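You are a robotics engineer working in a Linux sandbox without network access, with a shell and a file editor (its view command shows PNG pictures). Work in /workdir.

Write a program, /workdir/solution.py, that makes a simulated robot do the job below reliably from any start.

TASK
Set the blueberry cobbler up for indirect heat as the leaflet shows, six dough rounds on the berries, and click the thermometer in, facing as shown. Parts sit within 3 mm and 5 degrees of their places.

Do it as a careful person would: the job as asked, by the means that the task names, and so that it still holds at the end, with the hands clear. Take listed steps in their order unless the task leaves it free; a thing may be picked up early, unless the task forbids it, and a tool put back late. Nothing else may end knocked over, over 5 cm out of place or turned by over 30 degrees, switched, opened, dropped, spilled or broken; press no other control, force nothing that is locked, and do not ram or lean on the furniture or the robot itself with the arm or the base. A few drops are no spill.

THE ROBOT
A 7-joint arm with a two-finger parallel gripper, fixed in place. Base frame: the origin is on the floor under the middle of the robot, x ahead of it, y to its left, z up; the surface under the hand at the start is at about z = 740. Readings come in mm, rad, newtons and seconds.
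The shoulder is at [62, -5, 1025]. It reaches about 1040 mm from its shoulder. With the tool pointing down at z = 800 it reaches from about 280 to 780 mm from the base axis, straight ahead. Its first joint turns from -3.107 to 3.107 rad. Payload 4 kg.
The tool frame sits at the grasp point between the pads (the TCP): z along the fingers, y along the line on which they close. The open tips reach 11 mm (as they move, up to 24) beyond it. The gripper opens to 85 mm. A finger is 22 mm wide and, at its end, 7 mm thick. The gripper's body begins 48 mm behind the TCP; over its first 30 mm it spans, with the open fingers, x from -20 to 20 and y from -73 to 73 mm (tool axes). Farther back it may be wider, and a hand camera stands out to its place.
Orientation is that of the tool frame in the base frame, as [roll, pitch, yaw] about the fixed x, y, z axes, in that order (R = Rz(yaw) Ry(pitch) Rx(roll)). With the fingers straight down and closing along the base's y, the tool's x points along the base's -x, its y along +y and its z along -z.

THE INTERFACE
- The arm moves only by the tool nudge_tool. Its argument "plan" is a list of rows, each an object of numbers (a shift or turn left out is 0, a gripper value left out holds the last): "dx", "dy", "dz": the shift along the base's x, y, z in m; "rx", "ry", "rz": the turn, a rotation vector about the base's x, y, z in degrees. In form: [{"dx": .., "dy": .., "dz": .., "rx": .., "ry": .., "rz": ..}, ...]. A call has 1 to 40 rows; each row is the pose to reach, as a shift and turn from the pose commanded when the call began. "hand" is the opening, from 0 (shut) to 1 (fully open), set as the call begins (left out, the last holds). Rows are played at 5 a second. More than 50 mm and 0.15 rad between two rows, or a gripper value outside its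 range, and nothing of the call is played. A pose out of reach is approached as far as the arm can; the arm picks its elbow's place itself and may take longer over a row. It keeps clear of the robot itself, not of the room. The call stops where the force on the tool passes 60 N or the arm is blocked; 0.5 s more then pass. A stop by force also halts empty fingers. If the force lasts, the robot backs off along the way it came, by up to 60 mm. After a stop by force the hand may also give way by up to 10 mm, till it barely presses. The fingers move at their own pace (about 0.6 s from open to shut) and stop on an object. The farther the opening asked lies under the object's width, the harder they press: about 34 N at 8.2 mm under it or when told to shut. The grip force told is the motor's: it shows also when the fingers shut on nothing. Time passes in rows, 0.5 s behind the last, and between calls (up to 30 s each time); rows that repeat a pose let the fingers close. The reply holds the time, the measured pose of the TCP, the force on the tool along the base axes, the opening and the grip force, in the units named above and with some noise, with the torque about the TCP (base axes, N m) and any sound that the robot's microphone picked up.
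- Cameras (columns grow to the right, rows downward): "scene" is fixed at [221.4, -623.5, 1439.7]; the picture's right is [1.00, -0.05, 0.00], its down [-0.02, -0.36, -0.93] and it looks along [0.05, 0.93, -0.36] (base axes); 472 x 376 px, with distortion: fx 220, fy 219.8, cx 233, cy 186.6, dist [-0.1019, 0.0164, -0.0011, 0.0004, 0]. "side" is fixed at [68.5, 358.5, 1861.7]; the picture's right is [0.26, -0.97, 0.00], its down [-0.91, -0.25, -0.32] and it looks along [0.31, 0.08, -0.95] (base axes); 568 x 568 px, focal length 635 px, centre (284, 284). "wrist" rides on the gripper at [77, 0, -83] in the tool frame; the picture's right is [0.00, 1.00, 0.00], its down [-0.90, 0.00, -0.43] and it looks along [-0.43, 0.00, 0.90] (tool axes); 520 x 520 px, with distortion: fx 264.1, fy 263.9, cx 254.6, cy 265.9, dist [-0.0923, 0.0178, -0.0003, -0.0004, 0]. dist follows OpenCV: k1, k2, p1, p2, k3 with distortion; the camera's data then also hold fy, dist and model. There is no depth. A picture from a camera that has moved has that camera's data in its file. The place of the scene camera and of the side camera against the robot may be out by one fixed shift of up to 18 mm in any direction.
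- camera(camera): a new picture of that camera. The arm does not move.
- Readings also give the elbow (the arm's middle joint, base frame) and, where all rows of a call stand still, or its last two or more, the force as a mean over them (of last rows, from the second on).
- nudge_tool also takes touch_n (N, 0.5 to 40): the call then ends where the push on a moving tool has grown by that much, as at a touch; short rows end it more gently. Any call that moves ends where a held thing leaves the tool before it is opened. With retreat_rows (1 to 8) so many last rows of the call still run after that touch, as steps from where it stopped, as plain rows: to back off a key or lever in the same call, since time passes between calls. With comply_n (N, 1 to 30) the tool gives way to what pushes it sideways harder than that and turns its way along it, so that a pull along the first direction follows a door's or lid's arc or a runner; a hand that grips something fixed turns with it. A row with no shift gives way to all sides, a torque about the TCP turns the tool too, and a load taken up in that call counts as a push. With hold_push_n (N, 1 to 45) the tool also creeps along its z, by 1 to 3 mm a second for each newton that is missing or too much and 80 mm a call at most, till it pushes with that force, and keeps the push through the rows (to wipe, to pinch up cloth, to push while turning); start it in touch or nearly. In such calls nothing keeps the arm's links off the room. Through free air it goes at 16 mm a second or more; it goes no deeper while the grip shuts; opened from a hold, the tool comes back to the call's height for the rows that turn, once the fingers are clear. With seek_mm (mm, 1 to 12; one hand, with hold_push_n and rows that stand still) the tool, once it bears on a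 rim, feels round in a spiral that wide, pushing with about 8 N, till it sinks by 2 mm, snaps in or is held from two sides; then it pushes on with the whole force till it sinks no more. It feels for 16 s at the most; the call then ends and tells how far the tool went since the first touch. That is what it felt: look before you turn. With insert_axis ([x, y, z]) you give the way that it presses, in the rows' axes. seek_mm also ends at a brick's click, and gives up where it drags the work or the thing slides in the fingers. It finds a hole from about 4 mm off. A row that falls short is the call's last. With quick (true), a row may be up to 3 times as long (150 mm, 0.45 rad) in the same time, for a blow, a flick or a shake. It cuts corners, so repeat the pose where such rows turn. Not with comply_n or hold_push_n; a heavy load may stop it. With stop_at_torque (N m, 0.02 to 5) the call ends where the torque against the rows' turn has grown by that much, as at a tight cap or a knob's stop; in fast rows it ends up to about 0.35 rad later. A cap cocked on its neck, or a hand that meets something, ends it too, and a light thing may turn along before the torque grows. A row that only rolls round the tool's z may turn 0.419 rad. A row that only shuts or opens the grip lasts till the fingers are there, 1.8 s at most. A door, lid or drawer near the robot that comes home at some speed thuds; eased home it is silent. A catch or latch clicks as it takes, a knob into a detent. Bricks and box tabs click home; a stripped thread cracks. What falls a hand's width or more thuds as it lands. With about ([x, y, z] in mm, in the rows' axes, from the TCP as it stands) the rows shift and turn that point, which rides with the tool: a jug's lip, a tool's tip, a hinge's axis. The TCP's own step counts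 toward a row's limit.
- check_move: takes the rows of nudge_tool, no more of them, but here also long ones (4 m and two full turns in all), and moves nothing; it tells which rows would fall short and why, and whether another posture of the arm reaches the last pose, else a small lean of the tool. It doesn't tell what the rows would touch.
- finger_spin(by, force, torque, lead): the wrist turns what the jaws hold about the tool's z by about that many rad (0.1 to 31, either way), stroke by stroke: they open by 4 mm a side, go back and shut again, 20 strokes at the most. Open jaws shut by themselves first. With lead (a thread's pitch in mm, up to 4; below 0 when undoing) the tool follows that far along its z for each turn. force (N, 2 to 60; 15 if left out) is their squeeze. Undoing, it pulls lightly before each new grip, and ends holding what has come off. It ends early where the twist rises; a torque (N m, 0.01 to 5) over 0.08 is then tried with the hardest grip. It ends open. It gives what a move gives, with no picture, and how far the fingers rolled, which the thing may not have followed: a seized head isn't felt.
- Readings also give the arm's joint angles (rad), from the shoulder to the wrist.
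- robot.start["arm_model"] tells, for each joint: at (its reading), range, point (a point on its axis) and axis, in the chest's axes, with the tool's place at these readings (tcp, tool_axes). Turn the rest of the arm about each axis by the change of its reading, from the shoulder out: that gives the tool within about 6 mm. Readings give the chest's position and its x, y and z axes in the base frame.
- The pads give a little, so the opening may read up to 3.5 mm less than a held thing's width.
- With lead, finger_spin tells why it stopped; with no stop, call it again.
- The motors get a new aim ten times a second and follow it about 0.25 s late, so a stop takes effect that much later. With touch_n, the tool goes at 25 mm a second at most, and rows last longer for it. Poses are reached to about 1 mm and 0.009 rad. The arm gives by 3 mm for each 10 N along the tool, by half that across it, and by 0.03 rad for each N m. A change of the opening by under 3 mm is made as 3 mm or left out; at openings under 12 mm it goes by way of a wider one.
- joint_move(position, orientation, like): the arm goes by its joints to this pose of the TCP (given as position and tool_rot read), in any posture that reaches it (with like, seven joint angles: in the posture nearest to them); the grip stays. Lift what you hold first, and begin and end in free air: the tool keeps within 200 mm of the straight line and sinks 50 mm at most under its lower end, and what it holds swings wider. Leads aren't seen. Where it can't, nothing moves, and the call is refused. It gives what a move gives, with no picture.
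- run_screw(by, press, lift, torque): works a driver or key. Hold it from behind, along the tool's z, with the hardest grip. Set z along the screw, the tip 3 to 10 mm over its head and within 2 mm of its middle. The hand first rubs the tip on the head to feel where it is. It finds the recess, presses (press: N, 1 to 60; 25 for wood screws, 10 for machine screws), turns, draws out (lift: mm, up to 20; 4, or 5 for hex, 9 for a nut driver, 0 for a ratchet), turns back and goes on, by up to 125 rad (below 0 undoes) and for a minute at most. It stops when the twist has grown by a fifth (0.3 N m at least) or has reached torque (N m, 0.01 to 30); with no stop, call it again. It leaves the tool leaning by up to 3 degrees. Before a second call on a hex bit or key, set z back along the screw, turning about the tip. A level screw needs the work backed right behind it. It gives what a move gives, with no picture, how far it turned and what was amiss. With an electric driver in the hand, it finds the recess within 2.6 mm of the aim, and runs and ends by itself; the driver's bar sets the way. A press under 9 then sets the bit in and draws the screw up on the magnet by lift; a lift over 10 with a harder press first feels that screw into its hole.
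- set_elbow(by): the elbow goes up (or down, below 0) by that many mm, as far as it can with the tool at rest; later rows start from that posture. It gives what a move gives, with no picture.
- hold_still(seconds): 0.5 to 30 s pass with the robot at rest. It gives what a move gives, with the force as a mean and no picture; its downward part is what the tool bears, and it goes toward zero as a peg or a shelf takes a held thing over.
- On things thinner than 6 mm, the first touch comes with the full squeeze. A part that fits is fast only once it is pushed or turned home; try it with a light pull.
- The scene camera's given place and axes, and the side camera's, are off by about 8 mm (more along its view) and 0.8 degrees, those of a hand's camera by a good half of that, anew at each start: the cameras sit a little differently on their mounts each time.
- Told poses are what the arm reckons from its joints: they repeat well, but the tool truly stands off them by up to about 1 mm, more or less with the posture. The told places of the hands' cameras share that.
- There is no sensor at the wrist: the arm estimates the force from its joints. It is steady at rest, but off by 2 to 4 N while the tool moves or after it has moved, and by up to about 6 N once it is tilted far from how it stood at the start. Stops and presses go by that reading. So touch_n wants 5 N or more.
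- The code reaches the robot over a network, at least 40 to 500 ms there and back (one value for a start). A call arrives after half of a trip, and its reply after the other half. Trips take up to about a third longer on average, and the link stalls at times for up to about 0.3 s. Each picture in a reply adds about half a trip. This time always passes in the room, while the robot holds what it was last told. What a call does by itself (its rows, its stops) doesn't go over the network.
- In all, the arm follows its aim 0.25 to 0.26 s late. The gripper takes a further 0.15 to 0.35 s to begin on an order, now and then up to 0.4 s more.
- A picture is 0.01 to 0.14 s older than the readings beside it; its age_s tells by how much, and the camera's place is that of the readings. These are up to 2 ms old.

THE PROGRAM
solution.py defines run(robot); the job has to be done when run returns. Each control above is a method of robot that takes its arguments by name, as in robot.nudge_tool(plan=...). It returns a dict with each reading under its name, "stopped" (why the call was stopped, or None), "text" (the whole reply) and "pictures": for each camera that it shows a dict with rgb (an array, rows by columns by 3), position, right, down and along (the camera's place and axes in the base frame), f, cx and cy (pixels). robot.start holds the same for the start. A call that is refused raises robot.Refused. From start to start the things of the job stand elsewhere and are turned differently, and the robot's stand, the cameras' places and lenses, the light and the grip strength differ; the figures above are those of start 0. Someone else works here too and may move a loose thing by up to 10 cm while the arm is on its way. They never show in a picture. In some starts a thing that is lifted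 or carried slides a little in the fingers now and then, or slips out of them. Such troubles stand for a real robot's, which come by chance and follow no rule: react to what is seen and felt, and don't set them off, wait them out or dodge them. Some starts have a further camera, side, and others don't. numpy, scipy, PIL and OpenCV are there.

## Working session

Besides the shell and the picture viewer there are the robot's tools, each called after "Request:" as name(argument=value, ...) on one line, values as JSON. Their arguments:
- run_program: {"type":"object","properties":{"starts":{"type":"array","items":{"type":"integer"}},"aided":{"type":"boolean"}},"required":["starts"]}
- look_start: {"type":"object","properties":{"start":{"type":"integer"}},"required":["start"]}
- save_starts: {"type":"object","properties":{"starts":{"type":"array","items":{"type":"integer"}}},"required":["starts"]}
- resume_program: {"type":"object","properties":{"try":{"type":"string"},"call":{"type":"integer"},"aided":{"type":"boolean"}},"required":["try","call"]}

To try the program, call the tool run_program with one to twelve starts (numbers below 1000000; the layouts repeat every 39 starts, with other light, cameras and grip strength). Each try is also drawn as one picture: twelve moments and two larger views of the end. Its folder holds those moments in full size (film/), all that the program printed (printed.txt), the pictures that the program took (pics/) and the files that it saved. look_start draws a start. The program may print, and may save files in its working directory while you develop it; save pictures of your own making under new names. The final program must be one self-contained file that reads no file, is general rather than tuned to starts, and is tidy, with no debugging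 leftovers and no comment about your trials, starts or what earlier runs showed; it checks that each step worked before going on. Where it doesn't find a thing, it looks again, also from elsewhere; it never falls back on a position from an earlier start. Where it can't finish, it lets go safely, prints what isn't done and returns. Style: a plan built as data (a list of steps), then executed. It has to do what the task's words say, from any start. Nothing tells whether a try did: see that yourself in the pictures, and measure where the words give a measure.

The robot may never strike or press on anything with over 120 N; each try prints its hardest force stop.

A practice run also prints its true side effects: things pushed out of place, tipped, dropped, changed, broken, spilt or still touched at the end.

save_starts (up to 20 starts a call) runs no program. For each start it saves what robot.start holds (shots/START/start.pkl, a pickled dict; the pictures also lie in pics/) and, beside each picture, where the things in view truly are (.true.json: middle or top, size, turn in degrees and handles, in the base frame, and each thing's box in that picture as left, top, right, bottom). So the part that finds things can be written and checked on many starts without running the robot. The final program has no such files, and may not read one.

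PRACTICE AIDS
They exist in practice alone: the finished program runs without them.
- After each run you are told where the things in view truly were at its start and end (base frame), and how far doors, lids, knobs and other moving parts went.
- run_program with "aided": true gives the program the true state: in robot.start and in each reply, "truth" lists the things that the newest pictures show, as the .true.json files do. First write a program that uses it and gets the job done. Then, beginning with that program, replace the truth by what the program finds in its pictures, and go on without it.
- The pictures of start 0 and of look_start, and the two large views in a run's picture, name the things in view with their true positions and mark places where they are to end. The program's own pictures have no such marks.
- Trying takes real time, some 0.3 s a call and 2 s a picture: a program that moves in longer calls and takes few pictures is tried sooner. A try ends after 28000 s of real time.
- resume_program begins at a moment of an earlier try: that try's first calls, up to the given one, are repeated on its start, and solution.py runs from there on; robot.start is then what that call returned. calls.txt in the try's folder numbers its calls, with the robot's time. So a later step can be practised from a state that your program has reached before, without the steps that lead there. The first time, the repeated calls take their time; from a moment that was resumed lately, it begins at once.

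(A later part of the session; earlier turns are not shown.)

Request:
run_program(starts=[174,1016,2,117,83,34,95,120,1004,1003], aided=true)

```text
start 174: the program ran to its end; ended at 706 s after 330 calls; force stops 0; side effects: none; picture: runs/072_start174/film.png
truly, at the start (base frame, mm): iron baking grate middle [540.0, 480.0, 757.0], turned -88.0 degrees; heat shield middle [528.0, 781.0, 750.0], turned -176.0 degrees; wire trivet middle [561.0, 186.0, 755.0], turned 180.0 degrees; blueberry dish middle [348.0, 174.0, 766.0], turned -85.0 degrees; dough round middle [271.0, 595.0, 756.0], turned -93.0 degrees; dough round middle [274.0, 460.0, 757.0], turned -145.0 degrees; dough round middle [274.0, 364.0, 750.0], turned -62.0 degrees; dough round middle [347.0, 837.0, 750.0], turned 62.0 degrees; dough round middle [392.0, 583.0, 758.0], turned -58.0 degrees; dough round middle [391.0, 418.0, 758.0], turned -70.0 degrees; grate thermometer middle [350.0, 675.0, 748.0], turned 66.0 degrees
truly, at the end (base frame, mm): iron baking grate middle [540.0, 480.0, 757.0], turned -88.0 degrees; heat shield middle [539.0, 494.0, 767.0], turned 92.0 degrees; wire trivet middle [540.0, 494.0, 776.0], turned 92.0 degrees; blueberry dish middle [538.0, 494.0, 817.0], turned 92.0 degrees; dough round middle [511.0, 492.0, 835.0], turned -122.0 degrees; dough round middle [513.0, 437.0, 835.0], turned 152.0 degrees; dough round middle [509.0, 548.0, 835.0], turned 165.0 degrees; dough round middle [568.0, 495.0, 835.0], turned 14.0 degrees; dough round middle [569.0, 438.0, 835.0], turned -145.0 degrees; dough round middle [564.0, 551.0, 835.0], turned -75.0 degrees; grate thermometer middle [466.0, 347.0, 798.0], turned -88.0 degrees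; floured board middle [343.0, 505.0, 744.0], turned -90.0 degrees; leaflet middle [800.0, 499.0, 873.0], turned -91.0 degrees; wooden block middle [325.0, 735.0, 751.0], turned -90.0 degrees
Done.

start 1016: the program ran to its end; ended at 649 s after 320 calls; force stops 0; side effects: none; picture: runs/072_start1016/film.png
truly, at the start (base frame, mm): iron baking grate middle [497.0, 439.0, 757.0], turned -92.0 degrees; heat shield middle [477.0, 698.0, 750.0], turned 0.0 degrees; wire trivet middle [508.0, 102.0, 755.0], turned -86.0 degrees; blueberry dish middle [315.0, 121.0, 766.0], turned -76.0 degrees; dough round middle [245.0, 613.0, 750.0], turned 101.0 degrees; dough round middle [228.0, 446.0, 758.0], turned 12.0 degrees; dough round middle [250.0, 365.0, 758.0], turned -44.0 degrees; dough round middle [321.0, 509.0, 758.0], turned 98.0 degrees; dough round middle [324.0, 441.0, 758.0], turned 2.0 degrees; dough round middle [327.0, 318.0, 756.0], turned 55.0 degrees; grate thermometer middle [288.0, 808.0, 748.0], turned 145.0 degrees; floured board middle [287.0, 441.0, 744.0], turned -90.0 degrees
truly, at the end (base frame, mm): iron baking grate middle [497.0, 439.0, 757.0], turned -92.0 degrees; heat shield middle [497.0, 454.0, 767.0], turned 88.0 degrees; wire trivet middle [497.0, 454.0, 776.0], turned -92.0 degrees; blueberry dish middle [497.0, 454.0, 817.0], turned 88.0 degrees; dough round middle [523.0, 398.0, 835.0], turned 69.0 degrees; dough round middle [471.0, 511.0, 835.0], turned -13.0 degrees; dough round middle [467.0, 400.0, 835.0], turned -60.0 degrees; dough round middle [526.0, 453.0, 835.0], turned 43.0 degrees; dough round middle [526.0, 509.0, 835.0], turned -14.0 degrees; dough round middle [470.0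, 455.0, 835.0], turned -11.0 degrees; grate thermometer middle [414.0, 311.0, 798.0], turned -92.0 degrees; floured board middle [287.0, 441.0, 744.0], turned -90.0 degrees; leaflet middle [747.0, 448.0, 873.0], turned -80.0 degrees; wooden block middle [275.0, 685.0, 751.0], turned -90.0 degrees
Trouble with the front middle dough round: the dough round isn't where it was.
Done.

start 2: the program ran to its end; ended at 682 s after 294 calls; force stops 0; side effects: none; picture: runs/072_start2/film.png
truly, at the start (base frame, mm): iron baking grate middle [497.0, 439.0, 757.0], turned -92.0 degrees; heat shield middle [477.0, 698.0, 750.0], turned 0.0 degrees; wire trivet middle [508.0, 102.0, 755.0], turned -86.0 degrees; blueberry dish middle [315.0, 121.0, 766.0], turned -76.0 degrees; dough round middle [245.0, 613.0, 750.0], turned 101.0 degrees; dough round middle [228.0, 446.0, 758.0], turned 12.0 degrees; dough round middle [250.0, 365.0, 758.0], turned -44.0 degrees; dough round middle [321.0, 509.0, 758.0], turned 98.0 degrees; dough round middle [324.0, 441.0, 758.0], turned 2.0 degrees; dough round middle [327.0, 318.0, 756.0], turned 55.0 degrees; grate thermometer middle [288.0, 808.0, 748.0], turned 145.0 degrees; floured board middle [287.0, 441.0, 744.0], turned -90.0 degrees
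truly, at the end (base frame, mm): iron baking grate middle [497.0, 439.0, 757.0], turned -92.0 degrees; heat shield middle [497.0, 453.0, 767.0], turned 88.0 degrees; wire trivet middle [497.0, 454.0, 776.0], turned -92.0 degrees; blueberry dish middle [497.0, 453.0, 817.0], turned 88.0 degrees; dough round middle [523.0, 397.0, 835.0], turned 69.0 degrees; dough round middle [471.0, 510.0, 835.0], turned -13.0 degrees; dough round middle [467.0, 398.0, 835.0], turned -61.0 degrees; dough round middle [525.0, 453.0, 835.0], turned 42.0 degrees; dough round middle [527.0, 508.0, 835.0], turned -14.0 degrees; dough round middle [469.0, 454.0, 835.0], turned -10.0 degrees; grate thermometer middle [414.0, 311.0, 798.0], turned -92.0 degrees; floured board middle [287.0, 441.0, 744.0], turned -90.0 degrees; leaflet middle [747.0, 448.0, 873.0], turned -80.0 degrees; wooden block middle [275.0, 685.0, 751.0], turned -90.0 degrees
Done.

start 117: the program ran to its end; ended at 518 s after 285 calls; force stops 0; side effects: none; picture: runs/072_start117/film.png
truly, at the start (base frame, mm): iron baking grate middle [545.0, 508.0, 757.0], turned -91.0 degrees; heat shield middle [521.0, 812.0, 750.0], turned 176.0 degrees; wire trivet middle [638.0, 142.0, 755.0], turned -156.0 degrees; blueberry dish middle [369.0, 182.0, 766.0], turned -77.0 degrees; dough round middle [288.0, 606.0, 758.0], turned 1.0 degrees; dough round middle [308.0, 491.0, 758.0], turned -68.0 degrees; dough round middle [307.0, 415.0, 758.0], turned -45.0 degrees; dough round middle [388.0, 617.0, 755.0], turned 38.0 degrees; dough round middle [382.0, 491.0, 758.0], turned 1.0 degrees; dough round middle [381.0, 415.0, 758.0], turned 24.0 degrees; grate thermometer middle [289.0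, 696.0, 748.0], turned -92.0 degrees
truly, at the end (base frame, mm): iron baking grate middle [545.0, 508.0, 757.0], turned -91.0 degrees; heat shield middle [545.0, 522.0, 767.0], turned 89.0 degrees; wire trivet middle [545.0, 522.0, 776.0], turned -91.0 degrees; blueberry dish middle [545.0, 522.0, 817.0], turned 88.0 degrees; dough round middle [517.0, 522.0, 835.0], turned -60.0 degrees; dough round middle [573.0, 521.0, 835.0], turned -108.0 degrees; dough round middle [572.0, 465.0, 835.0], turned -61.0 degrees; dough round middle [519.0, 579.0, 835.0], turned 24.0 degrees; dough round middle [516.0, 466.0, 835.0], turned -8.0 degrees; dough round middle [574.0, 577.0, 835.0], turned 76.0 degrees; grate thermometer middle [465.0, 379.0, 798.0], turned -91.0 degrees; floured board middle [345.0, 491.0, 744.0], turned -91.0 degrees; leaflet middle [772.0, 498.0, 873.0], turned -93.0 degrees; wooden block middle [325.0, 735.0, 751.0], turned -90.0 degrees
Trouble with the front left dough round: the dough round isn't where it was.
Done.

start 83: the program ran to its end; ended at 973 s after 428 calls; force stops 0; side effects: none; picture: runs/072_start83/film.png
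truly, at the start (base frame, mm): iron baking grate middle [505.0, 402.0, 757.0], turned -90.0 degrees; heat shield middle [461.0, 665.0, 750.0], turned -2.0 degrees; wire trivet middle [522.0, 55.0, 755.0], turned -92.0 degrees; blueberry dish middle [323.0, 117.0, 766.0], turned -88.0 degrees; dough round middle [223.0, 486.0, 757.0], turned 109.0 degrees; dough round middle [239.0, 412.0, 758.0], turned 126.0 degrees; dough round middle [323.0, 413.0, 758.0], turned -1.0 degrees; dough round middle [223.0, 325.0, 757.0], turned -144.0 degrees; dough round middle [298.0, 563.0, 750.0], turned -160.0 degrees; dough round middle [333.0, 312.0, 758.0], turned 13.0 degrees; grate thermometer middle [217.0, 558.0, 748.0], turned 39.0 degrees; floured board middle [293.0, 405.0, 744.0], turned -90.0 degrees; wooden block middle [275.0, 635.0, 751.0], turned -90.0 degrees
truly, at the end (base frame, mm): iron baking grate middle [505.0, 402.0, 757.0], turned -90.0 degrees; heat shield middle [504.0, 416.0, 767.0], turned 90.0 degrees; wire trivet middle [505.0, 416.0, 776.0], turned -91.0 degrees; blueberry dish middle [506.0, 416.0, 817.0], turned 90.0 degrees; dough round middle [533.0, 360.0, 835.0], turned 22.0 degrees; dough round middle [534.0, 416.0, 835.0], turned -85.0 degrees; dough round middle [477.0, 361.0, 835.0], turned 29.0 degrees; dough round middle [478.0, 472.0, 835.0], turned 105.0 degrees; dough round middle [533.0, 472.0, 835.0], turned -94.0 degrees; dough round middle [478.0, 416.0, 835.0], turned 47.0 degrees; grate thermometer middle [426.0, 272.0, 798.0], turned -90.0 degrees; floured board middle [293.0, 405.0, 744.0], turned -90.0 degrees; leaflet middle [749.0, 446.0, 873.0], turned -82.0 degrees; wooden block middle [275.0, 635.0, 751.0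], turned -90.0 degrees
Trouble with the front middle dough round: the dough round isn't in the fingers.
Trouble with the back middle dough round: the dough round isn't in the fingers.
Done.

start 34: the program ran to its end; ended at 537 s after 292 calls; force stops 0; side effects: none; picture: runs/072_start34/film.png
truly, at the start (base frame, mm): iron baking grate middle [556.0, 425.0, 757.0], turned -90.0 degrees; heat shield middle [540.0, 724.0, 750.0], turned 0.0 degrees; wire trivet middle [626.0, 45.0, 755.0], turned -173.0 degrees; blueberry dish middle [346.0, 117.0, 766.0], turned -84.0 degrees; dough round middle [308.0, 472.0, 758.0], turned -95.0 degrees; dough round middle [372.0, 608.0, 750.0], turned -176.0 degrees; dough round middle [381.0, 392.0, 758.0], turned -161.0 degrees; dough round middle [382.0, 466.0, 758.0], turned -26.0 degrees; dough round middle [496.0, 213.0, 750.0], turned 148.0 degrees; dough round middle [293.0, 402.0, 758.0], turned -166.0 degrees; grate thermometer middle [357.0, 818.0, 748.0], turned 80.0 degrees; floured board middle [338.0, 393.0, 744.0], turned -95.0 degrees; wooden block middle [325.0, 685.0, 751.0], turned -90.0 degrees
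truly, at the end (base frame, mm): iron baking grate middle [556.0, 425.0, 757.0], turned -90.0 degrees; heat shield middle [555.0, 440.0, 767.0], turned 90.0 degrees; wire trivet middle [555.0, 440.0, 776.0], turned -89.0 degrees; blueberry dish middle [555.0, 439.0, 817.0], turned 91.0 degrees; dough round middle [584.0, 495.0, 835.0], turned -109.0 degrees; dough round middle [583.0, 438.0, 835.0], turned 132.0 degrees; dough round middle [528.0, 382.0, 835.0], turned 110.0 degrees; dough round middle [526.0, 495.0, 835.0], turned -33.0 degrees; dough round middle [527.0, 438.0, 835.0], turned 132.0 degrees; dough round middle [585.0, 383.0, 835.0], turned 172.0 degrees; grate thermometer middle [478.0, 293.0, 798.0], turned -89.0 degrees; floured board middle [338.0, 393.0, 744.0], turned -95.0 degrees; leaflet middle [784.0, 498.0, 873.0], turned -90.0 degrees; wooden block middle [325.0, 685.0, 751.0], turned -90.0 degrees
Done.

start 95: the program ran to its end; ended at 697 s after 296 calls; force stops 0; side effects: none; picture: runs/072_start95/film.png
truly, at the start (base frame, mm): iron baking grate middle [452.0, -440.0, 757.0], turned 176.0 degrees; heat shield middle [726.0, -448.0, 750.0], turned 77.0 degrees; wire trivet middle [70.0, -608.0, 755.0], turned -161.0 degrees; blueberry dish middle [138.0, -270.0, 766.0], turned -174.0 degrees; dough round middle [528.0, -215.0, 758.0], turned 177.0 degrees; dough round middle [433.0, -188.0, 758.0], turned -85.0 degrees; dough round middle [341.0, -180.0, 758.0], turned -100.0 degrees; dough round middle [524.0, -289.0, 758.0], turned -114.0 degrees; dough round middle [414.0, -275.0, 758.0], turned -100.0 degrees; dough round middle [340.0, -291.0, 758.0], turned 16.0 degrees; grate thermometer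 middle [590.0, -191.0, 752.0], turned -77.0 degrees; floured board middle [450.0, -247.0, 744.0], turned 177.0 degrees; wooden block middle [685.0, -225.0, 751.0], turned -180.0 degrees
truly, at the end (base frame, mm): iron baking grate middle [452.0, -440.0, 757.0], turned 176.0 degrees; heat shield middle [466.0, -442.0, 767.0], turned -4.0 degrees; wire trivet middle [466.0, -443.0, 776.0], turned 176.0 degrees; blueberry dish middle [466.0, -442.0, 817.0], turned -4.0 degrees; dough round middle [408.0, -467.0, 835.0], turned -150.0 degrees; dough round middle [524.0, -418.0, 835.0], turned -105.0 degrees; dough round middle [468.0, -415.0, 835.0], turned -170.0 degrees; dough round middle [464.0, -471.0, 835.0], turned -156.0 degrees; dough round middle [413.0, -410.0, 835.0], turned -75.0 degrees; dough round middle [519.0, -474.0, 835.0], turned -62.0 degrees; grate thermometer middle [327.0, -353.0, 798.0], turned 176.0 degrees; floured board middle [450.0, -247.0, 744.0], turned 177.0 degrees; wooden block middle [685.0, -225.0, 751.0], turned -180.0 degrees; leaflet middle [483.0, -699.0, 873.0], turned 179.0 degrees
Done.

start 120: the program ran to its end; ended at 921 s after 446 calls; force stops 0; side effects: none; picture: runs/072_start120/film.png
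truly, at the start (base frame, mm): iron baking grate middle [452.0, -446.0, 757.0], turned 177.0 degrees; heat shield middle [763.0, -410.0, 750.0], turned -86.0 degrees; wire trivet middle [146.0, -566.0, 755.0], turned -121.0 degrees; blueberry dish middle [204.0, -243.0, 766.0], turned 174.0 degrees; dough round middle [588.0, -182.0, 756.0], turned -6.0 degrees; dough round middle [481.0, -210.0, 758.0], turned -160.0 degrees; dough round middle [389.0, -185.0, 758.0], turned -49.0 degrees; dough round middle [598.0, -281.0, 757.0], turned 90.0 degrees; dough round middle [468.0, -293.0, 758.0], turned 88.0 degrees; dough round middle [401.0, -280.0, 758.0], turned -68.0 degrees; grate thermometer middle [841.0, -329.0, 767.0], turned 105.0 degrees; gas valve middle [-100.0, -435.0, 764.0], turned -146.0 degrees; gas valve middle [-100.0, -365.0, 764.0], turned -163.0 degrees; gas valve middle [-100.0, -295.0, 764.0], turned 180.0 degrees; sealing washer middle [-185.0, -365.0, 762.0], turned -180.0 degrees; peg board middle [-185.0, -365.0, 753.0], turned 180.0 degrees
truly, at the end (base frame, mm): iron baking grate middle [452.0, -446.0, 757.0], turned 177.0 degrees; heat shield middle [465.0, -446.0, 767.0], turned -3.0 degrees; wire trivet middle [465.0, -447.0, 776.0], turned 178.0 degrees; blueberry dish middle [465.0, -447.0, 817.0], turned -3.0 degrees; dough round middle [466.0, -418.0, 835.0], turned -15.0 degrees; dough round middle [463.0, -475.0, 835.0], turned 145.0 degrees; dough round middle [411.0, -416.0, 835.0], turned -66.0 degrees; dough round middle [522.0, -420.0, 835.0], turned -109.0 degrees; dough round middle [408.0, -472.0, 835.0], turned 70.0 degrees; dough round middle [520.0, -478.0, 835.0], turned -79.0 degrees; grate thermometer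 middle [325.0, -362.0, 798.0], turned 178.0 degrees; floured board middle [479.0, -247.0, 744.0], turned 177.0 degrees; leaflet middle [503.0, -680.0, 873.0], turned 179.0 degrees; wooden block middle [735.0, -225.0, 751.0], turned -180.0 degrees
Trouble with freeing the parts to be lifted: there is no way to take the thermometer.
Trouble with the front left dough round: the dough round isn't in the fingers.
Trouble with the front left dough round: the dough round isn't in the fingers.
Done.

start 1004: the program ran to its end; ended at 603 s after 336 calls; force stops 0; side effects: none; picture: runs/072_start1004/film.png
truly, at the start (base frame, mm): iron baking grate middle [539.0, 467.0, 757.0], turned -89.0 degrees; heat shield middle [528.0, 784.0, 750.0], turned 88.0 degrees; wire trivet middle [664.0, 91.0, 755.0], turned -151.0 degrees; blueberry dish middle [365.0, 162.0, 766.0], turned -96.0 degrees; dough round middle [371.0, 577.0, 758.0], turned -144.0 degrees; dough round middle [269.0, 509.0, 756.0], turned 114.0 degrees; dough round middle [284.0, 373.0, 754.0], turned -64.0 degrees; dough round middle [400.0, 676.0, 750.0], turned 4.0 degrees; dough round middle [341.0, 466.0, 758.0], turned 178.0 degrees; dough round middle [395.0, 396.0, 758.0], turned 9.0 degrees; grate thermometer middle [295.0, 635.0, 753.0], turned 161.0 degrees; floured board middle [343.0, 505.0, 744.0], turned -90.0 degrees; wooden block middle [325.0, 735.0, 751.0], turned -90.0 degrees
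truly, at the end (base frame, mm): iron baking grate middle [539.0, 467.0, 757.0], turned -89.0 degrees; heat shield middle [539.0, 482.0, 767.0], turned 91.0 degrees; wire trivet middle [538.0, 481.0, 776.0], turned -89.0 degrees; blueberry dish middle [538.0, 482.0, 817.0], turned 91.0 degrees; dough round middle [509.0, 537.0, 835.0], turned -158.0 degrees; dough round middle [512.0, 424.0, 835.0], turned 72.0 degrees; dough round middle [512.0, 480.0, 835.0], turned 45.0 degrees; dough round middle [566.0, 539.0, 835.0], turned -10.0 degrees; dough round middle [567.0, 482.0, 835.0], turned 134.0 degrees; dough round middle [567.0, 426.0, 835.0], turned 48.0 degrees; grate thermometer middle [464.0, 336.0, 798.0], turned -89.0 degrees; floured board middle [343.0, 505.0, 744.0], turned -90.0 degrees; leaflet middle [792.0, 490.0, 873.0], turned -84.0 degrees; wooden block middle [325.0, 735.0, 751.0], turned -90.0 degrees
Done.

start 1003: the program ran to its end; ended at 692 s after 344 calls; force stops 0; side effects: none; picture: runs/072_start1003/film.png
truly, at the start (base frame, mm): iron baking grate middle [528.0, -498.0, 757.0], turned -178.0 degrees; heat shield middle [828.0, -471.0, 750.0], turned -117.0 degrees; wire trivet middle [164.0, -642.0, 755.0], turned 174.0 degrees; blueberry dish middle [206.0, -321.0, 766.0], turned -164.0 degrees; dough round middle [675.0, -225.0, 757.0], turned 107.0 degrees; dough round middle [577.0, -220.0, 756.0], turned -66.0 degrees; dough round middle [479.0, -256.0, 758.0], turned -134.0 degrees; dough round middle [631.0, -330.0, 758.0], turned -111.0 degrees; dough round middle [555.0, -330.0, 758.0], turned -88.0 degrees; dough round middle [486.0, -342.0, 758.0], turned 110.0 degrees; grate thermometer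 middle [902.0, -266.0, 748.0], turned -46.0 degrees; floured board middle [555.0, -293.0, 744.0], turned 180.0 degrees; wooden block middle [785.0, -275.0, 751.0], turned -180.0 degrees
truly, at the end (base frame, mm): iron baking grate middle [528.0, -498.0, 757.0], turned -178.0 degrees; heat shield middle [541.0, -496.0, 767.0], turned -178.0 degrees; wire trivet middle [543.0, -498.0, 776.0], turned -178.0 degrees; blueberry dish middle [541.0, -497.0, 817.0], turned 2.0 degrees; dough round middle [540.0, -469.0, 835.0], turned 37.0 degrees; dough round middle [596.0, -467.0, 835.0], turned -110.0 degrees; dough round middle [485.0, -470.0, 835.0], turned -146.0 degrees; dough round middle [542.0, -525.0, 835.0], turned -154.0 degrees; dough round middle [598.0, -523.0, 835.0], turned -101.0 degrees; dough round middle [487.0, -528.0, 835.0], turned 103.0 degrees; grate thermometer middle [394.0, -425.0, 798.0], turned -178.0 degrees; floured board middle [555.0, -293.0, 744.0], turned 180.0 degrees; leaflet middle [529.0, -739.0, 873.0], turned 180.0 degrees; wooden block middle [785.0, -275.0, 751.0], turned -180.0 degrees
Done.
```

```bash
cd /workdir; for d in runs/072_*; do echo "== $d"; grep -h "    text" $d/log.txt | sed "s/\"joints allow a turn[^\"]*\"//" | grep -v "\[\] mast \([1-9][0-9]\+\)\." | awk '!/\[\] mast (1[2-9]|[2-9][0-9]|[0-9][0-9][0-9])/' | cut -c1-230 | head -12; grep -c leant $d/log.txt; done; cat runs/072_*/log.txt | grep "    text" | sed 's/.*text [0-9.]* //; s/mast.*//; s/-\?[0-9.]\+/N/g' | sort | uniq -c | sort -rn | head -20
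```

```text
== runs/072_start1003
    text 62.20 (mean force: [-1.54, 2.69, 1.33]) mast 483.98 (-0.55 1.12 0.01 0.52)
    text 71.20 (mean force: [-1.23, 3.2, 1.03]) mast 523.13 (-0.40 1.36 0.04 0.48)
    text 87.70 (mean force: [-0.81, 3.64, -0.29]) mast 492.73 (-0.28 1.20 0.55 0.91)
    text 100.70 (mean force: [0.13, 2.11, 0.35]) mast 328.94 (-1.41 0.64 0.01 1.37)
    text 109.60 (mean force: [-1.28, 1.34, 0.81]) mast 482.36 (-1.38 1.06 0.09 0.97)
    text 128.10 (mean force: [-0.87, 1.37, 1.56]) mast 510.92 (-0.78 1.17 0.09 0.66)
    text 148.50 (mean force: [-1.28, 0.27, 1.46]) mast 512.07 (-0.79 1.17 0.05 0.64)
    text 160.40 (mean force: [-0.52, 0.18, -0.39]) mast 514.00 (-0.80 1.18 0.02 0.63)
    text 173.20 (mean force: [0.48, 0.44, 0.78]) mast 56.95 (-1.08 -0.02 0.08 2.26)
    text 185.80 (mean force: [-0.31, -0.43, 1.67]) mast 363.72 (-1.16 0.73 0.04 1.70)
    text 204.70 (mean force: [-0.86, 0.88, 0.21]) mast 431.69 (-0.90 0.93 -0.53 1.18)
    text 231.20 (mean force: [-0.89, 0.17, 2.55]) mast 400.31 (-0.65 0.87 0.01 1.18)
0
== runs/072_start1004
    text 58.80 (mean force: [-0.04, 1.48, -0.14]) mast 236.92 (1.03 1.02 -0.00 0.82)
    text 68.60 (mean force: [-1.46, 3.46, -0.93]) mast 291.97 (0.95 1.28 -0.06 0.82)
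    text 82.80 (mean force: [-1.14, 2.38, -0.46]) mast 400.26 (0.15 1.04 -0.64 1.74)
    text 101.00 (mean force: [0.77, 0.43, 0.35]) mast 218.97 (0.13 0.55 -0.03 1.53)
    text 111.00 (mean force: [0.58, 0.02, -0.34]) mast 372.89 (0.16 0.96 0.04 1.18)
    text 126.50 (mean force: [0.95, 0.03, 1.05]) mast 322.69 (0.72 1.14 -0.21 0.74)
    text 137.70 (mean force: [0.13, 0.14, -0.04]) mast 69.23 (0.45 -0.04 -0.04 2.28)
    text 149.90 (mean force: [0.21, -0.24, 1.76]) mast 253.08 (0.34 0.69 0.03 1.79)
    text 170.00 (mean force: [0.93, 1.16, -0.8]) mast 296.30 (0.66 0.93 -0.60 1.22)
    text 193.20 (mean force: [0.93, 1.17, 0.08]) mast 217.47 (0.94 0.84 0.00 1.24)
    text 205.10 (mean force: [0.63, -0.24, -0.95]) mast 216.47 (0.94 0.84 -0.00 1.25)
    text 228.10 (mean force: [0.68, 0.62, -0.07]) mast 34.50 (1.25 0.34 0.06 2.18)
0
== runs/072_start1016
    text 0.00 () mast -1.76 (1.67 0.39 0.00 1.35)
    text 68.80 (mean force: [0.36, 1.33, 1.71]) mast 226.85 (1.02 0.96 -0.02 0.82)
    text 80.30 (mean force: [-0.36, 1.66, 1.64]) mast 242.36 (1.14 1.21 0.01 0.75)
    text 97.70 (mean force: [0.7, 1.24, 1.27]) mast 420.47 (0.20 1.15 -0.83 1.20)
    text 113.80 (mean force: [0.63, 1.47, 0.84]) mast 109.11 (0.19 0.25 -0.04 2.02)
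    text 122.60 (mean force: [0.36, 0.18, 2.53]) mast 266.96 (0.24 0.70 0.04 1.80)
    text 139.20 (mean force: [0.17, -0.99, 1.46]) mast 272.68 (0.83 0.98 0.07 1.06)
    text 151.70 (mean force: [1.18, 2.72, 0.25]) mast 86.39 (0.43 -0.20 0.00 2.40)
    text 164.50 (mean force: [-1.9, -0.68, 3.11]) mast 222.89 (0.39 0.63 0.02 1.95)
    text 184.10 (mean force: [-0.06, 1.2, -0.03]) mast 265.89 (0.68 0.84 -0.57 1.40)
    text 210.20 (mean force: [0.62, 0.44, 2.5]) mast 185.88 (0.97 0.76 -0.02 1.41)
    text 223.20 (mean force: [-1.67, 0.02, 2.06]) mast 189.90 (0.97 0.78 -0.03 1.40)
0
== runs/072_start117
    text 0.00 () mast 0.71 (1.64 0.39 -0.16 1.36)
    text 58.50 (mean force: [0.37, 0.1, 0.29]) mast 245.58 (1.05 1.09 -0.02 0.66)
    text 68.00 (mean force: [0.48, 1.46, 1.24]) mast 272.90 (1.04 1.28 -0.06 0.80)
    text 84.50 (mean force: [1.44, 0.44, 2.86]) mast 189.77 (1.50 1.50 1.33 0.73)
    text 98.40 (mean force: [0.88, 1.75, 0.69]) mast 196.78 (0.23 0.52 -0.02 1.59)
    text 110.00 (mean force: [0.74, 0.22, 0.87]) mast 337.77 (0.38 0.93 0.05 1.30)
    text 127.30 (mean force: [0.51, -0.91, 1.26]) mast 295.96 (0.83 1.11 -0.21 0.83)
    text 139.40 (mean force: [1.5, -0.36, -1.6]) mast 66.42 (0.50 -0.01 -0.04 2.24)
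    text 151.40 (mean force: [0.48, 0.82, 0.09]) mast 254.60 (0.47 0.73 0.03 1.70)
    text 170.40 (mean force: [0.7, 1.15, -0.75]) mast 287.93 (0.78 1.00 -0.51 1.01)
    text 192.70 (mean force: [-0.33, 0.32, -0.67]) mast 103.65 (1.33 0.71 0.01 1.45)
    text 200.70 (mean force: [-0.19, 0.99, 1.13]) mast 178.95 (1.21 0.92 0.00 1.32)
0
== runs/072_start120
    text 73.20 (mean force: [-1.01, -0.72, -1.61]) mast 448.39 (-0.29 1.07 0.04 0.81)
    text 79.90 (mean force: [-0.32, -1.14, 0.45]) mast 515.68 (-0.33 1.36 0.05 0.40)
    text 103.60 (mean force: [1.11, 2.19, 1.39]) mast 522.32 (-0.48 1.29 0.80 1.16)
    text 117.30 (mean force: [-0.81, -0.94, 0.03]) mast 419.95 (-0.52 0.95 0.02 0.84)
    text 127.80 (mean force: [0.65, -1.1, 0.63]) mast 500.53 (-0.43 1.19 0.01 0.79)
    text 143.80 (mean force: [-1.23, -1.04, 0.46]) mast 500.18 (-1.48 1.12 -0.83 1.29)
    text 158.60 (mean force: [0.61, -0.27, -1.34]) mast 262.67 (-1.43 0.48 -0.01 1.67)
    text 167.60 (mean force: [-0.28, 0.02, -0.38]) mast 421.63 (-1.42 0.89 0.00 1.36)
    text 183.40 (mean force: [0.52, 0.32, -0.88]) mast 423.75 (-0.70 0.93 0.28 1.21)
    text 197.00 (mean force: [-0.51, -0.26, -0.38]) mast 18.98 (-1.28 -0.12 0.09 2.34)
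    text 212.60 (mean force: [1.3, 0.92, 2.02]) mast 314.59 (-1.21 0.60 0.05 2.01)
    text 230.90 (mean force: [-1.02, 0.4, -1.96]) mast 382.50 (-0.99 0.79 -0.59 1.53)
0
== runs/072_start174
    text 0.00 () mast -7.38 (1.61 0.29 -0.23 1.46)
    text 66.60 (mean force: [0.78, -2.73, 1.65]) mast 235.90 (1.03 1.01 0.00 0.84)
    text 78.10 (mean force: [0.92, -2.14, 0.65]) mast 279.87 (1.00 1.28 -0.02 0.68)
    text 96.40 (mean force: [-0.44, -1.16, 0.74]) mast 187.92 (1.45 1.31 1.00 0.91)
    text 110.50 (mean force: [-0.25, -1.88, 0.62]) mast 143.64 (0.33 0.40 -0.02 1.80)
    text 122.70 (mean force: [0.01, -2.71, 0.63]) mast 300.98 (0.36 0.82 0.01 1.51)
    text 140.50 (mean force: [-0.02, -2.78, 0.28]) mast 288.10 (0.90 1.16 0.35 0.69)
    text 154.20 (mean force: [0.24, -1.75, 1.91]) mast 73.25 (0.64 -0.06 0.10 2.30)
    text 168.20 (mean force: [0.77, -0.64, 1.56]) mast 243.90 (0.42 0.69 0.00 1.80)
    text 190.00 (mean force: [-0.72, -1.16, 1.26]) mast 290.83 (0.70 0.94 -0.56 1.19)
    text 217.50 (mean force: [1.18, -2.5, 1.66]) mast 222.10 (0.95 0.87 0.00 1.20)
    text 232.10 (mean force: [0.32, -2.35, -0.13]) mast 220.43 (0.96 0.86 0.00 1.20)
0
== runs/072_start2
    text 0.00 () mast -3.89 (1.68 0.38 -0.01 1.39)
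    text 74.00 (mean force: [-0.65, 1.23, -0.17]) mast 226.64 (1.03 0.96 -0.01 0.82)
    text 87.20 (mean force: [-0.14, 0.27, -0.18]) mast 237.93 (1.16 1.20 0.06 0.76)
    text 107.00 (mean force: [0.43, 0.38, -0.9]) mast 417.13 (0.21 1.14 -0.80 1.20)
    text 124.40 (mean force: [0.55, 0.32, -1.0]) mast 109.26 (0.18 0.25 -0.04 2.02)
    text 134.70 (mean force: [-0.61, 0.4, 0.33]) mast 266.00 (0.24 0.70 0.03 1.80)
    text 153.50 (mean force: [1.07, 0.47, -0.5]) mast 271.45 (0.84 0.98 0.08 1.07)
    text 168.40 (mean force: [-0.03, 0.41, 0.6]) mast 86.39 (0.44 -0.20 -0.00 2.41)
    text 182.70 (mean force: [-0.99, 2.67, 0.33]) mast 223.43 (0.40 0.63 0.03 1.95)
    text 207.00 (mean force: [0.5, 0.12, -0.88]) mast 258.14 (0.70 0.83 -0.53 1.41)
    text 234.90 (mean force: [0.87, 0.67, -0.12]) mast 43.41 (1.10 0.31 0.05 2.24)
    text 249.20 (mean force: [1.53, -0.07, 0.59]) mast 226.25 (0.42 0.64 -0.29 2.22)
0
== runs/072_start34
    text 60.00 (mean force: [-1.47, -0.37, 0.8]) mast 245.57 (0.97 1.00 -0.03 0.79)
    text 71.10 (mean force: [-1.16, -0.64, -0.48]) mast 254.49 (1.15 1.35 0.03 0.52)
    text 86.90 (mean force: [-1.48, 0.84, -1.1]) mast 479.93 (-0.00 1.42 -1.27 1.07)
    text 104.00 (mean force: [0.34, -1.79, -0.35]) mast 191.06 (0.07 0.46 -0.01 1.68)
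    text 115.00 (mean force: [-0.1, -1.84, 0.47]) mast 346.76 (0.08 0.88 0.01 1.39)
    text 131.00 (mean force: [-1.5, -0.82, 1.34]) mast 335.65 (0.62 1.10 -0.30 0.86)
    text 142.20 (mean force: [0.32, -1.88, -0.64]) mast 73.45 (0.32 -0.13 -0.04 2.35)
    text 153.80 (mean force: [-0.98, -0.64, 0.35]) mast 241.11 (0.33 0.66 0.04 1.87)
    text 171.70 (mean force: [-0.15, -1.15, -1.34]) mast 298.75 (0.57 0.89 -0.60 1.32)
    text 194.40 (mean force: [-0.52, -2.13, 0.41]) mast 127.11 (0.64 0.44 0.04 2.04)
    text 202.10 (mean force: [-0.38, -1.65, 0.76]) mast 261.35 (0.49 0.76 0.05 1.72)
    text 203.30 (mean force: [-0.2, -1.25, -0.22]) mast 261.35 (0.49 0.76 0.05 1.72)
0
== runs/072_start83
    text 66.70 (mean force: [-1.51, -3.16, -0.02]) mast 231.16 (1.02 0.98 -0.01 0.72)
    text 77.50 (mean force: [-0.62, -1.45, -0.29]) mast 252.79 (1.06 1.16 0.01 0.80)
    text 94.40 (mean force: [-2.1, -3.1, 2.21]) mast 381.38 (0.36 1.08 -0.54 1.07)
    text 109.90 (mean force: [-2.24, -0.76, -2.41]) mast 118.44 (0.10 0.26 -0.01 2.00)
    text 118.60 (mean force: [-1.27, -2.49, 0.44]) mast 279.71 (0.13 0.71 0.02 1.78)
    text 134.90 (mean force: [-2.11, -3.35, -0.73]) mast 275.45 (0.77 0.93 0.04 1.18)
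    text 147.00 (mean force: [-2.08, -1.96, -0.08]) mast 83.57 (0.42 -0.19 0.00 2.39)
    text 159.60 (mean force: [-1.88, -0.48, -0.44]) mast 230.22 (0.32 0.63 0.03 1.95)
    text 178.60 (mean force: [-3.12, -1.63, -2.26]) mast 261.00 (0.59 0.79 -0.58 1.52)
    text 203.20 (mean force: [-1.11, -2.26, -2.75]) mast 45.39 (1.07 0.30 0.03 2.24)
    text 211.70 (mean force: [-2.18, -1.54, -0.48]) mast 166.52 (0.87 0.64 0.03 1.96)
    text 213.20 (mean force: [-2.49, -1.44, -0.91]) mast 166.52 (0.87 0.64 0.03 1.96)
0
== runs/072_start95
    text 88.90 (mean force: [-1.99, 1.34, 0.74]) mast 476.64 (-0.59 1.09 0.01 0.47)
    text 104.00 (mean force: [-0.12, -0.36, 5.28]) mast 524.36 (-0.56 1.26 -0.03 0.58)
    text 123.00 (mean force: [-1.72, 0.96, 3.21]) mast 427.22 (-0.55 0.96 0.23 1.22)
    text 140.70 (mean force: [-0.07, 2.06, 2.7]) mast 289.15 (-1.54 0.55 0.02 1.54)
    text 151.10 (mean force: [-1.01, 0.0, 1.8]) mast 444.32 (-1.55 0.96 0.01 1.19)
    text 170.90 (mean force: [-2.69, 1.05, 1.86]) mast 421.68 (-0.76 0.92 0.14 1.22)
    text 188.40 (mean force: [-0.78, 0.63, 3.05]) mast 20.01 (-1.52 -0.12 0.11 2.34)
    text 205.80 (mean force: [-3.45, 1.38, 1.79]) mast 324.45 (-1.31 0.63 0.06 1.96)
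    text 228.30 (mean force: [-1.59, 0.31, 1.36]) mast 380.37 (-0.97 0.78 -0.57 1.53)
    text 258.10 (mean force: [0.02, 1.0, 3.56]) mast 335.77 (-0.64 0.70 0.01 1.54)
    text 273.80 (mean force: [-1.03, 0.91, 0.2]) mast 333.45 (-0.62 0.70 0.03 1.55)
    text 306.30 (mean force: [-2.44, 1.01, 2.28]) mast 135.22 (-0.67 0.19 -0.08 2.42)
0
    432 (mean force: [N, N, N]) 
      4 () 
      1 (out of reach, approached as far as the arm can: row N (row N: joint N at its end (N is at the shoulder); short by N mm and N rad)) 
```

```bash
cd /workdir; grep -n "out of reach" runs/072_*/log.txt | cut -c1-260; f=$(grep -l "out of reach" runs/072_*/log.txt); grep -v "mean force" $f | grep -B8 -A6 "out of reach" | cut -c1-200; echo; grep -v "mean force" runs/072_start120/log.txt | sed -n '/== freeing/,/== the heat/p' | cut -c1-200 | head -50
```

```text
runs/072_start34/log.txt:224:    text 435.70 (out of reach, approached as far as the arm can: row 2 (row 2: joint 6 at its end (1 is at the shoulder); short by 3.0 mm and 0.0 rad)) mast 487.35 (-0.02 1.55 -0.58 0.12)
  #71 there thermometer 67 0.95 (0.29 0.62)
  #71 near thermometer [371.8 815.2 747.8] tilt 1.0 err [-0.4 -0.   0. ] yaw -0.4 truetilt 91
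  #72 there thermometer 30 1.00 (0.33 2.01)
  shut 45.90 31.80 (-0.30 -0.80 1.00) [ 0.1 -0.2  1. ]
  #73 hold (0.96 False [-0.1  0.1 -0.5] [ 0.  -0.4 -1.3]) 45.90 31.80 err [ 0.4  0.2 -0.1] yaw -0.6 truetilt 91
  way 20.00
    elbow (467.00 -104.10 1049.00) [-0.2  1.5 -1.3  0.4  0.9  1.9  2.2]
  #74 hold (1.00 True [-0.2  0.1  0.5] [ -0.  -0. -14.]) 45.90 32.30 err [-3.2 -0.2  0.6] yaw -13.5 truetilt 90
    text 435.70 (out of reach, approached as far as the arm can: row 2 (row 2: joint 6 at its end (1 is at the shoulder); short by 3.0 mm and 0.0 rad)) mast 487.35 (-0.02 1.55 -0.58 0.12)
    nudge 435.70 None () reach! (3.33 0.37) (2.40 -1.50 -0.40) 45.90 32.40
  lowered [ 0. -0.  0.] [-2.   0.   1.6] -0.40 45.90 32.40
    seek thermometer (0.91 0.91 0.91 0.91 0.91 0.91)
  #76 top thermometer [623.2  75.5 747.8] tilt 1.0 err [-0.3  0.   0. ] yaw -0.3 truetilt 91
  way 20.00
  grip thermometer lean 50 (0 1.59)

== freeing the parts to be lifted t 41.60
    seek thermometer (0.75 0.74 0.63 0.48 0.46 0.43)
  #11 top thermometer [ 853.3 -325.2  757.2] tilt 44.4 err [1.5 0.9 0.9] yaw 0.3 truetilt 125
!! Trouble with freeing the parts to be lifted: there is no way to take the thermometer.
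    seek thermometer (0.63 0.63 0.60 0.49 0.44 0.41)
  #13 top thermometer [ 853.2 -324.6  757.5] tilt 44.0 err [1.4 1.4 1.2] yaw 0.5 truetilt 125
  way 14.57
  grip thermometer lean 65 (0.76 1.38)
  #14 there thermometer 71 0.58 (0.77 1.14)
  #14 near thermometer [ 853.4 -325.2  757.4] tilt 43.8 err [1.6 1.  1.1] yaw -0.4 truetilt 125
  shut 46.00 36.20 (-0.20 -1.30 0.30) [-0.1  0.1 -0.2]
  #15 hold (0.99 True [ 1.3  0.  -0.3] [0.3 6.7 5.5]) 46.00 35.50 err [-0.4 -0.6  0.9] yaw 5.6 truetilt 124
  by joints 20 71.86
  by joints 60 64.98
  by joints 110 59.21
  by joints 170 54.63
  way 20.00
  #16 hold (0.95 True [0.5 0.1 0.2] [-0.1  7.6  2.6]) 46.00 36.10 err [-0.2 -0.7  0.3] yaw -3.0 truetilt 101
  lowered [ 0. -0. -0.] [0.1 0.1 1. ] 3.90 45.50 36.00
== the heat shield on the grate t 105.70
```

```bash
cd /workdir; cat dev/chk.py; head -5 dev/r067.txt | cut -c1-400; grep -v "mean force" runs/072_start120/log.txt | sed -n '/== the front left/,/== the front right/p' | cut -c1-180 | head -70
```

```text
"""stdin lines: start | gx gy ga | sx sy sa | tx ty ta | dx dy da | 12 round coords | thx thy tha"""
import sys, numpy as np
for l in sys.stdin:
    if not l.strip(): continue
    n,g,s,t,d,r,h=[np.array(p.split(),float) for p in l.split('|')]
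    a=np.radians(g[2]); R=np.array([[np.cos(a),np.sin(a)],[-np.sin(a),np.cos(a)]])
    L=lambda p:R@(p[:2]-g[:2])+(14,0)
    A=lambda p,m=180:(p[2]-g[2]+m/2)%m-m/2
    rs=[L(p) for p in r.reshape(6,2)]; sp=[(np.clip(np.round(p[0]/56),-1,1)*56,np.sign(p[1])*28) for p in rs]
    assert len(set(sp))==6
    rd=[np.hypot(*(p-q)) for p,q in zip(rs,sp)]; rel=[np.hypot(*(p-q-L(d))) for p,q in zip(rs,sp)]
    print(int(n[0]),'shield %.1f a%d trivet %.1f a%d dish %.1f a%d (on trivet %.1f) rounds max %.1f (in dish %.1f) thermo %.1f a%d'%(np.hypot(*L(s)),A(s),np.hypot(*L(t)),A(t),np.hypot(*L(d)),A(d),np.hypot(*(L(d)-L(t))),max(rd),max(rel),np.hypot(*(L(h)-(144.5,-78))),A(h,360)))
169 | 539 -450 177 | 552 -451 177 | 553 -451 177 | 553 -451 -3 | 608 -481 499 -421 555 -422 611 -426 497 -477 552 -479 | 412 -366 178
170 | 357 -444 177 | 371 -445 -3 | 371 -445 -3 | 372 -444 177 | 372 -416 315 -470 426 -475 429 -420 316 -414 369 -472 | 231 -359 177
171 | 452 -446 -178 | 465 -446 -178 | 466 -445 2 | 466 -445 2 | 467 -473 408 -420 464 -418 411 -476 523 -472 520 -414 | 318 -373 -177
172 | 709 -54 -135 | 720 -45 -135 | 720 -44 -135 | 719 -45 45 | 739 -65 661 -64 740 16 701 -26 780 -25 699 -104 | 562 -90 -135
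173 | 452 -440 176 | 467 -442 -4 | 467 -441 176 | 466 -441 -4 | 408 -466 524 -417 467 -413 464 -469 412 -408 521 -472 | 328 -353 176
== the front left dough round t 319.20
    seek dough round (0.77 0.77 0.76 0.76 0.26 0.22)
  #51 top dough round [ 596.7 -281.2  757.4] tilt 0.0 err [-1.3 -0.2  0.4] yaw 0.0 truetilt 21
  way 20.00
  grip dough round lean 0 (0.00 0.56)
  #52 there dough round 74 0.58 (1.38 1.31)
  #52 near dough round [ 596.7 -281.2  757.4] tilt 0.0 err [-1.3 -0.2  0.4] yaw 0.0 truetilt 21
  #53 there dough round 39 0.54 (1.54 1.42)
  shut 40.50 1.80 (1.70 0.30 2.20) [0.6 0.2 0.9]
    nudge 339.80 stopped in row 4: the held thing left the tool; th ()  (13.82 0.13) (0.00 -0.10 1.00) 42.80 0.10
  #54 round 0.22 42.80 0.10 err [-0.6 -0.4 26.6] yaw 0.0 truetilt 22
  lost 42.80 0.10
!! Trouble with the front left dough round: the dough round isn't in the fingers.
    seek dough round (0.90 0.89 0.89 0.89 0.88 0.87)
  #56 top dough round [ 595.8 -281.1  757.4] tilt 180.0 err [-1.2 -0.1  0.4] yaw 0.0 truetilt 22
  way 20.00
  grip dough round lean 168 (0.75 1.51)
  #57 there dough round 65 0.55 (1.00 0.97)
  #57 near dough round [ 595.7 -281.3  755.2] tilt 169.3 err [-1.3 -0.3 -1.8] yaw 0.0 truetilt 22
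  way 20.00
  grip dough round lean 168 (0.75 1.59)
    nudge 382.90 stopped in row 3: the held thing left the tool; th ()  (0.68 0.00) (-0.10 -0.20 1.90) 44.40 7.70
  shut 42.80 1.50 (0.20 -0.20 2.10) [ 0.3 -0.6  1.8]
  way 20.00
    elbow (479.00 -1.90 1059.00) [ 0.   1.5  0.8  0.8  0.5  1.  -1.9]
  lowered [0. 0. 0.] [-0.2 -0.2 -0.5] 0.40 42.30 1.40
    elbow (478.00 -1.10 1078.00) [ 0.   1.4  0.8  0.8  0.5  1.  -1.8]
    seek dough round (0.56 0.26 0.25 0.24 0.22 0.20)
    seek dough round (0.72 0.71 0.44 0.43 0.40 0.39)
  #59 top dough round [ 696.8 -439.4  761. ] tilt 89.4 err [-1.2 -0.4 -1. ] yaw 0.0 truetilt 90
  way 20.00
  grip dough round lean 90 (0.75 0.71)
  #60 there dough round 64 0.63 (2.65 2.35)
  #60 near dough round [ 696.8 -439.8  760.5] tilt 89.6 err [-1.2 -0.8 -1.5] yaw 0.0 truetilt 90
  shut 41.60 1.10 (-0.80 -1.30 0.00) [0.2 0.2 0.8]
  way 20.00
  lowered [0. 0. 0.] [ 0.1 -0.8 -0.6] -0.40 41.60 1.50
    seek dough round (0.80 0.80 0.80 0.47 0.38 0.33)
  #62 top dough round [ 694.3 -398.   749.4] tilt 180.0 err [-1.7  0.  -0.6] yaw 0.0 truetilt 180
  by joints 20 180.00
  way 20.00
  grip dough round lean 155 (0.75 1.81)
  #63 there dough round 64 0.71 (3.17 0.40)
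  #63 near dough round [ 694.5 -398.1  749.4] tilt 180.0 err [-1.5 -0.1 -0.6] yaw 0.0 truetilt 180
  shut 42.10 2.20 (0.80 2.10 2.10) [ 0.5 -0.2  1.1]
  by joints 20 179.73
  way 20.00
    elbow (478.90 20.00 1053.20) [ 0.1  1.5  1.   0.8  0.2  1.  -1.7]
  lowered [0. 0. 0.] [-0.5 -0.2 -0.8] 1.20 42.10 1.10
    elbow (479.10 19.90 1064.00) [ 0.1  1.5  1.   0.8  0.2  1.  -1.7]
    seek dough round (0.75 0.26 0.24 0.22 0.18 0.18)
    seek dough round (0.76 0.76 0.43 0.40 0.38 0.34)
  #65 top dough round [ 693.5 -444.5  761.1] tilt 89.7 err [-0.5 -0.5 -0.9] yaw 0.0 truetilt 90
  way 20.00
  grip dough round lean 90 (0.75 0.72)
  #66 there dough round 63 0.69 (1.43 1.63)
  #66 near dough round [ 693.5 -444.5  761.1] tilt 89.9 err [-0.5 -0.5 -0.9] yaw 0.0 truetilt 90
    nudge 553.20 stopped in row 3: the held thing left the tool; th ()  (0.54 0.13) (0.60 1.10 0.20) 42.30 0.10
  shut 42.30 0.10 (0.60 1.20 0.30) [ 0.6 -0.3  0.6]
  #67 round 0.15 42.30 0.00 err [-6.8  0.5 39.9] yaw 0.0 truetilt 90
  lost 42.30 0.00
!! Trouble with the front left dough round: the dough round isn't in the fingers.
    seek dough round (0.26 0.25 0.25 0.22 0.21 0.19)
    seek dough round (0.84 0.84 0.48 0.43 0.43 0.40)
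    seek dough round (0.76 0.26 0.22 0.21 0.21 0.20)
    seek dough round (0.71 0.70 0.43 0.42 0.41 0.38)
  #71 top dough round [ 699.9 -445.4  760.8] tilt 89.4 err [-1.1 -0.4 -1.2] yaw 0.0 truetilt 90
  way 20.00
  grip dough round lean 90 (0.75 0.76)
  #72 there dough round 63 0.74 (2.25 1.45)
```

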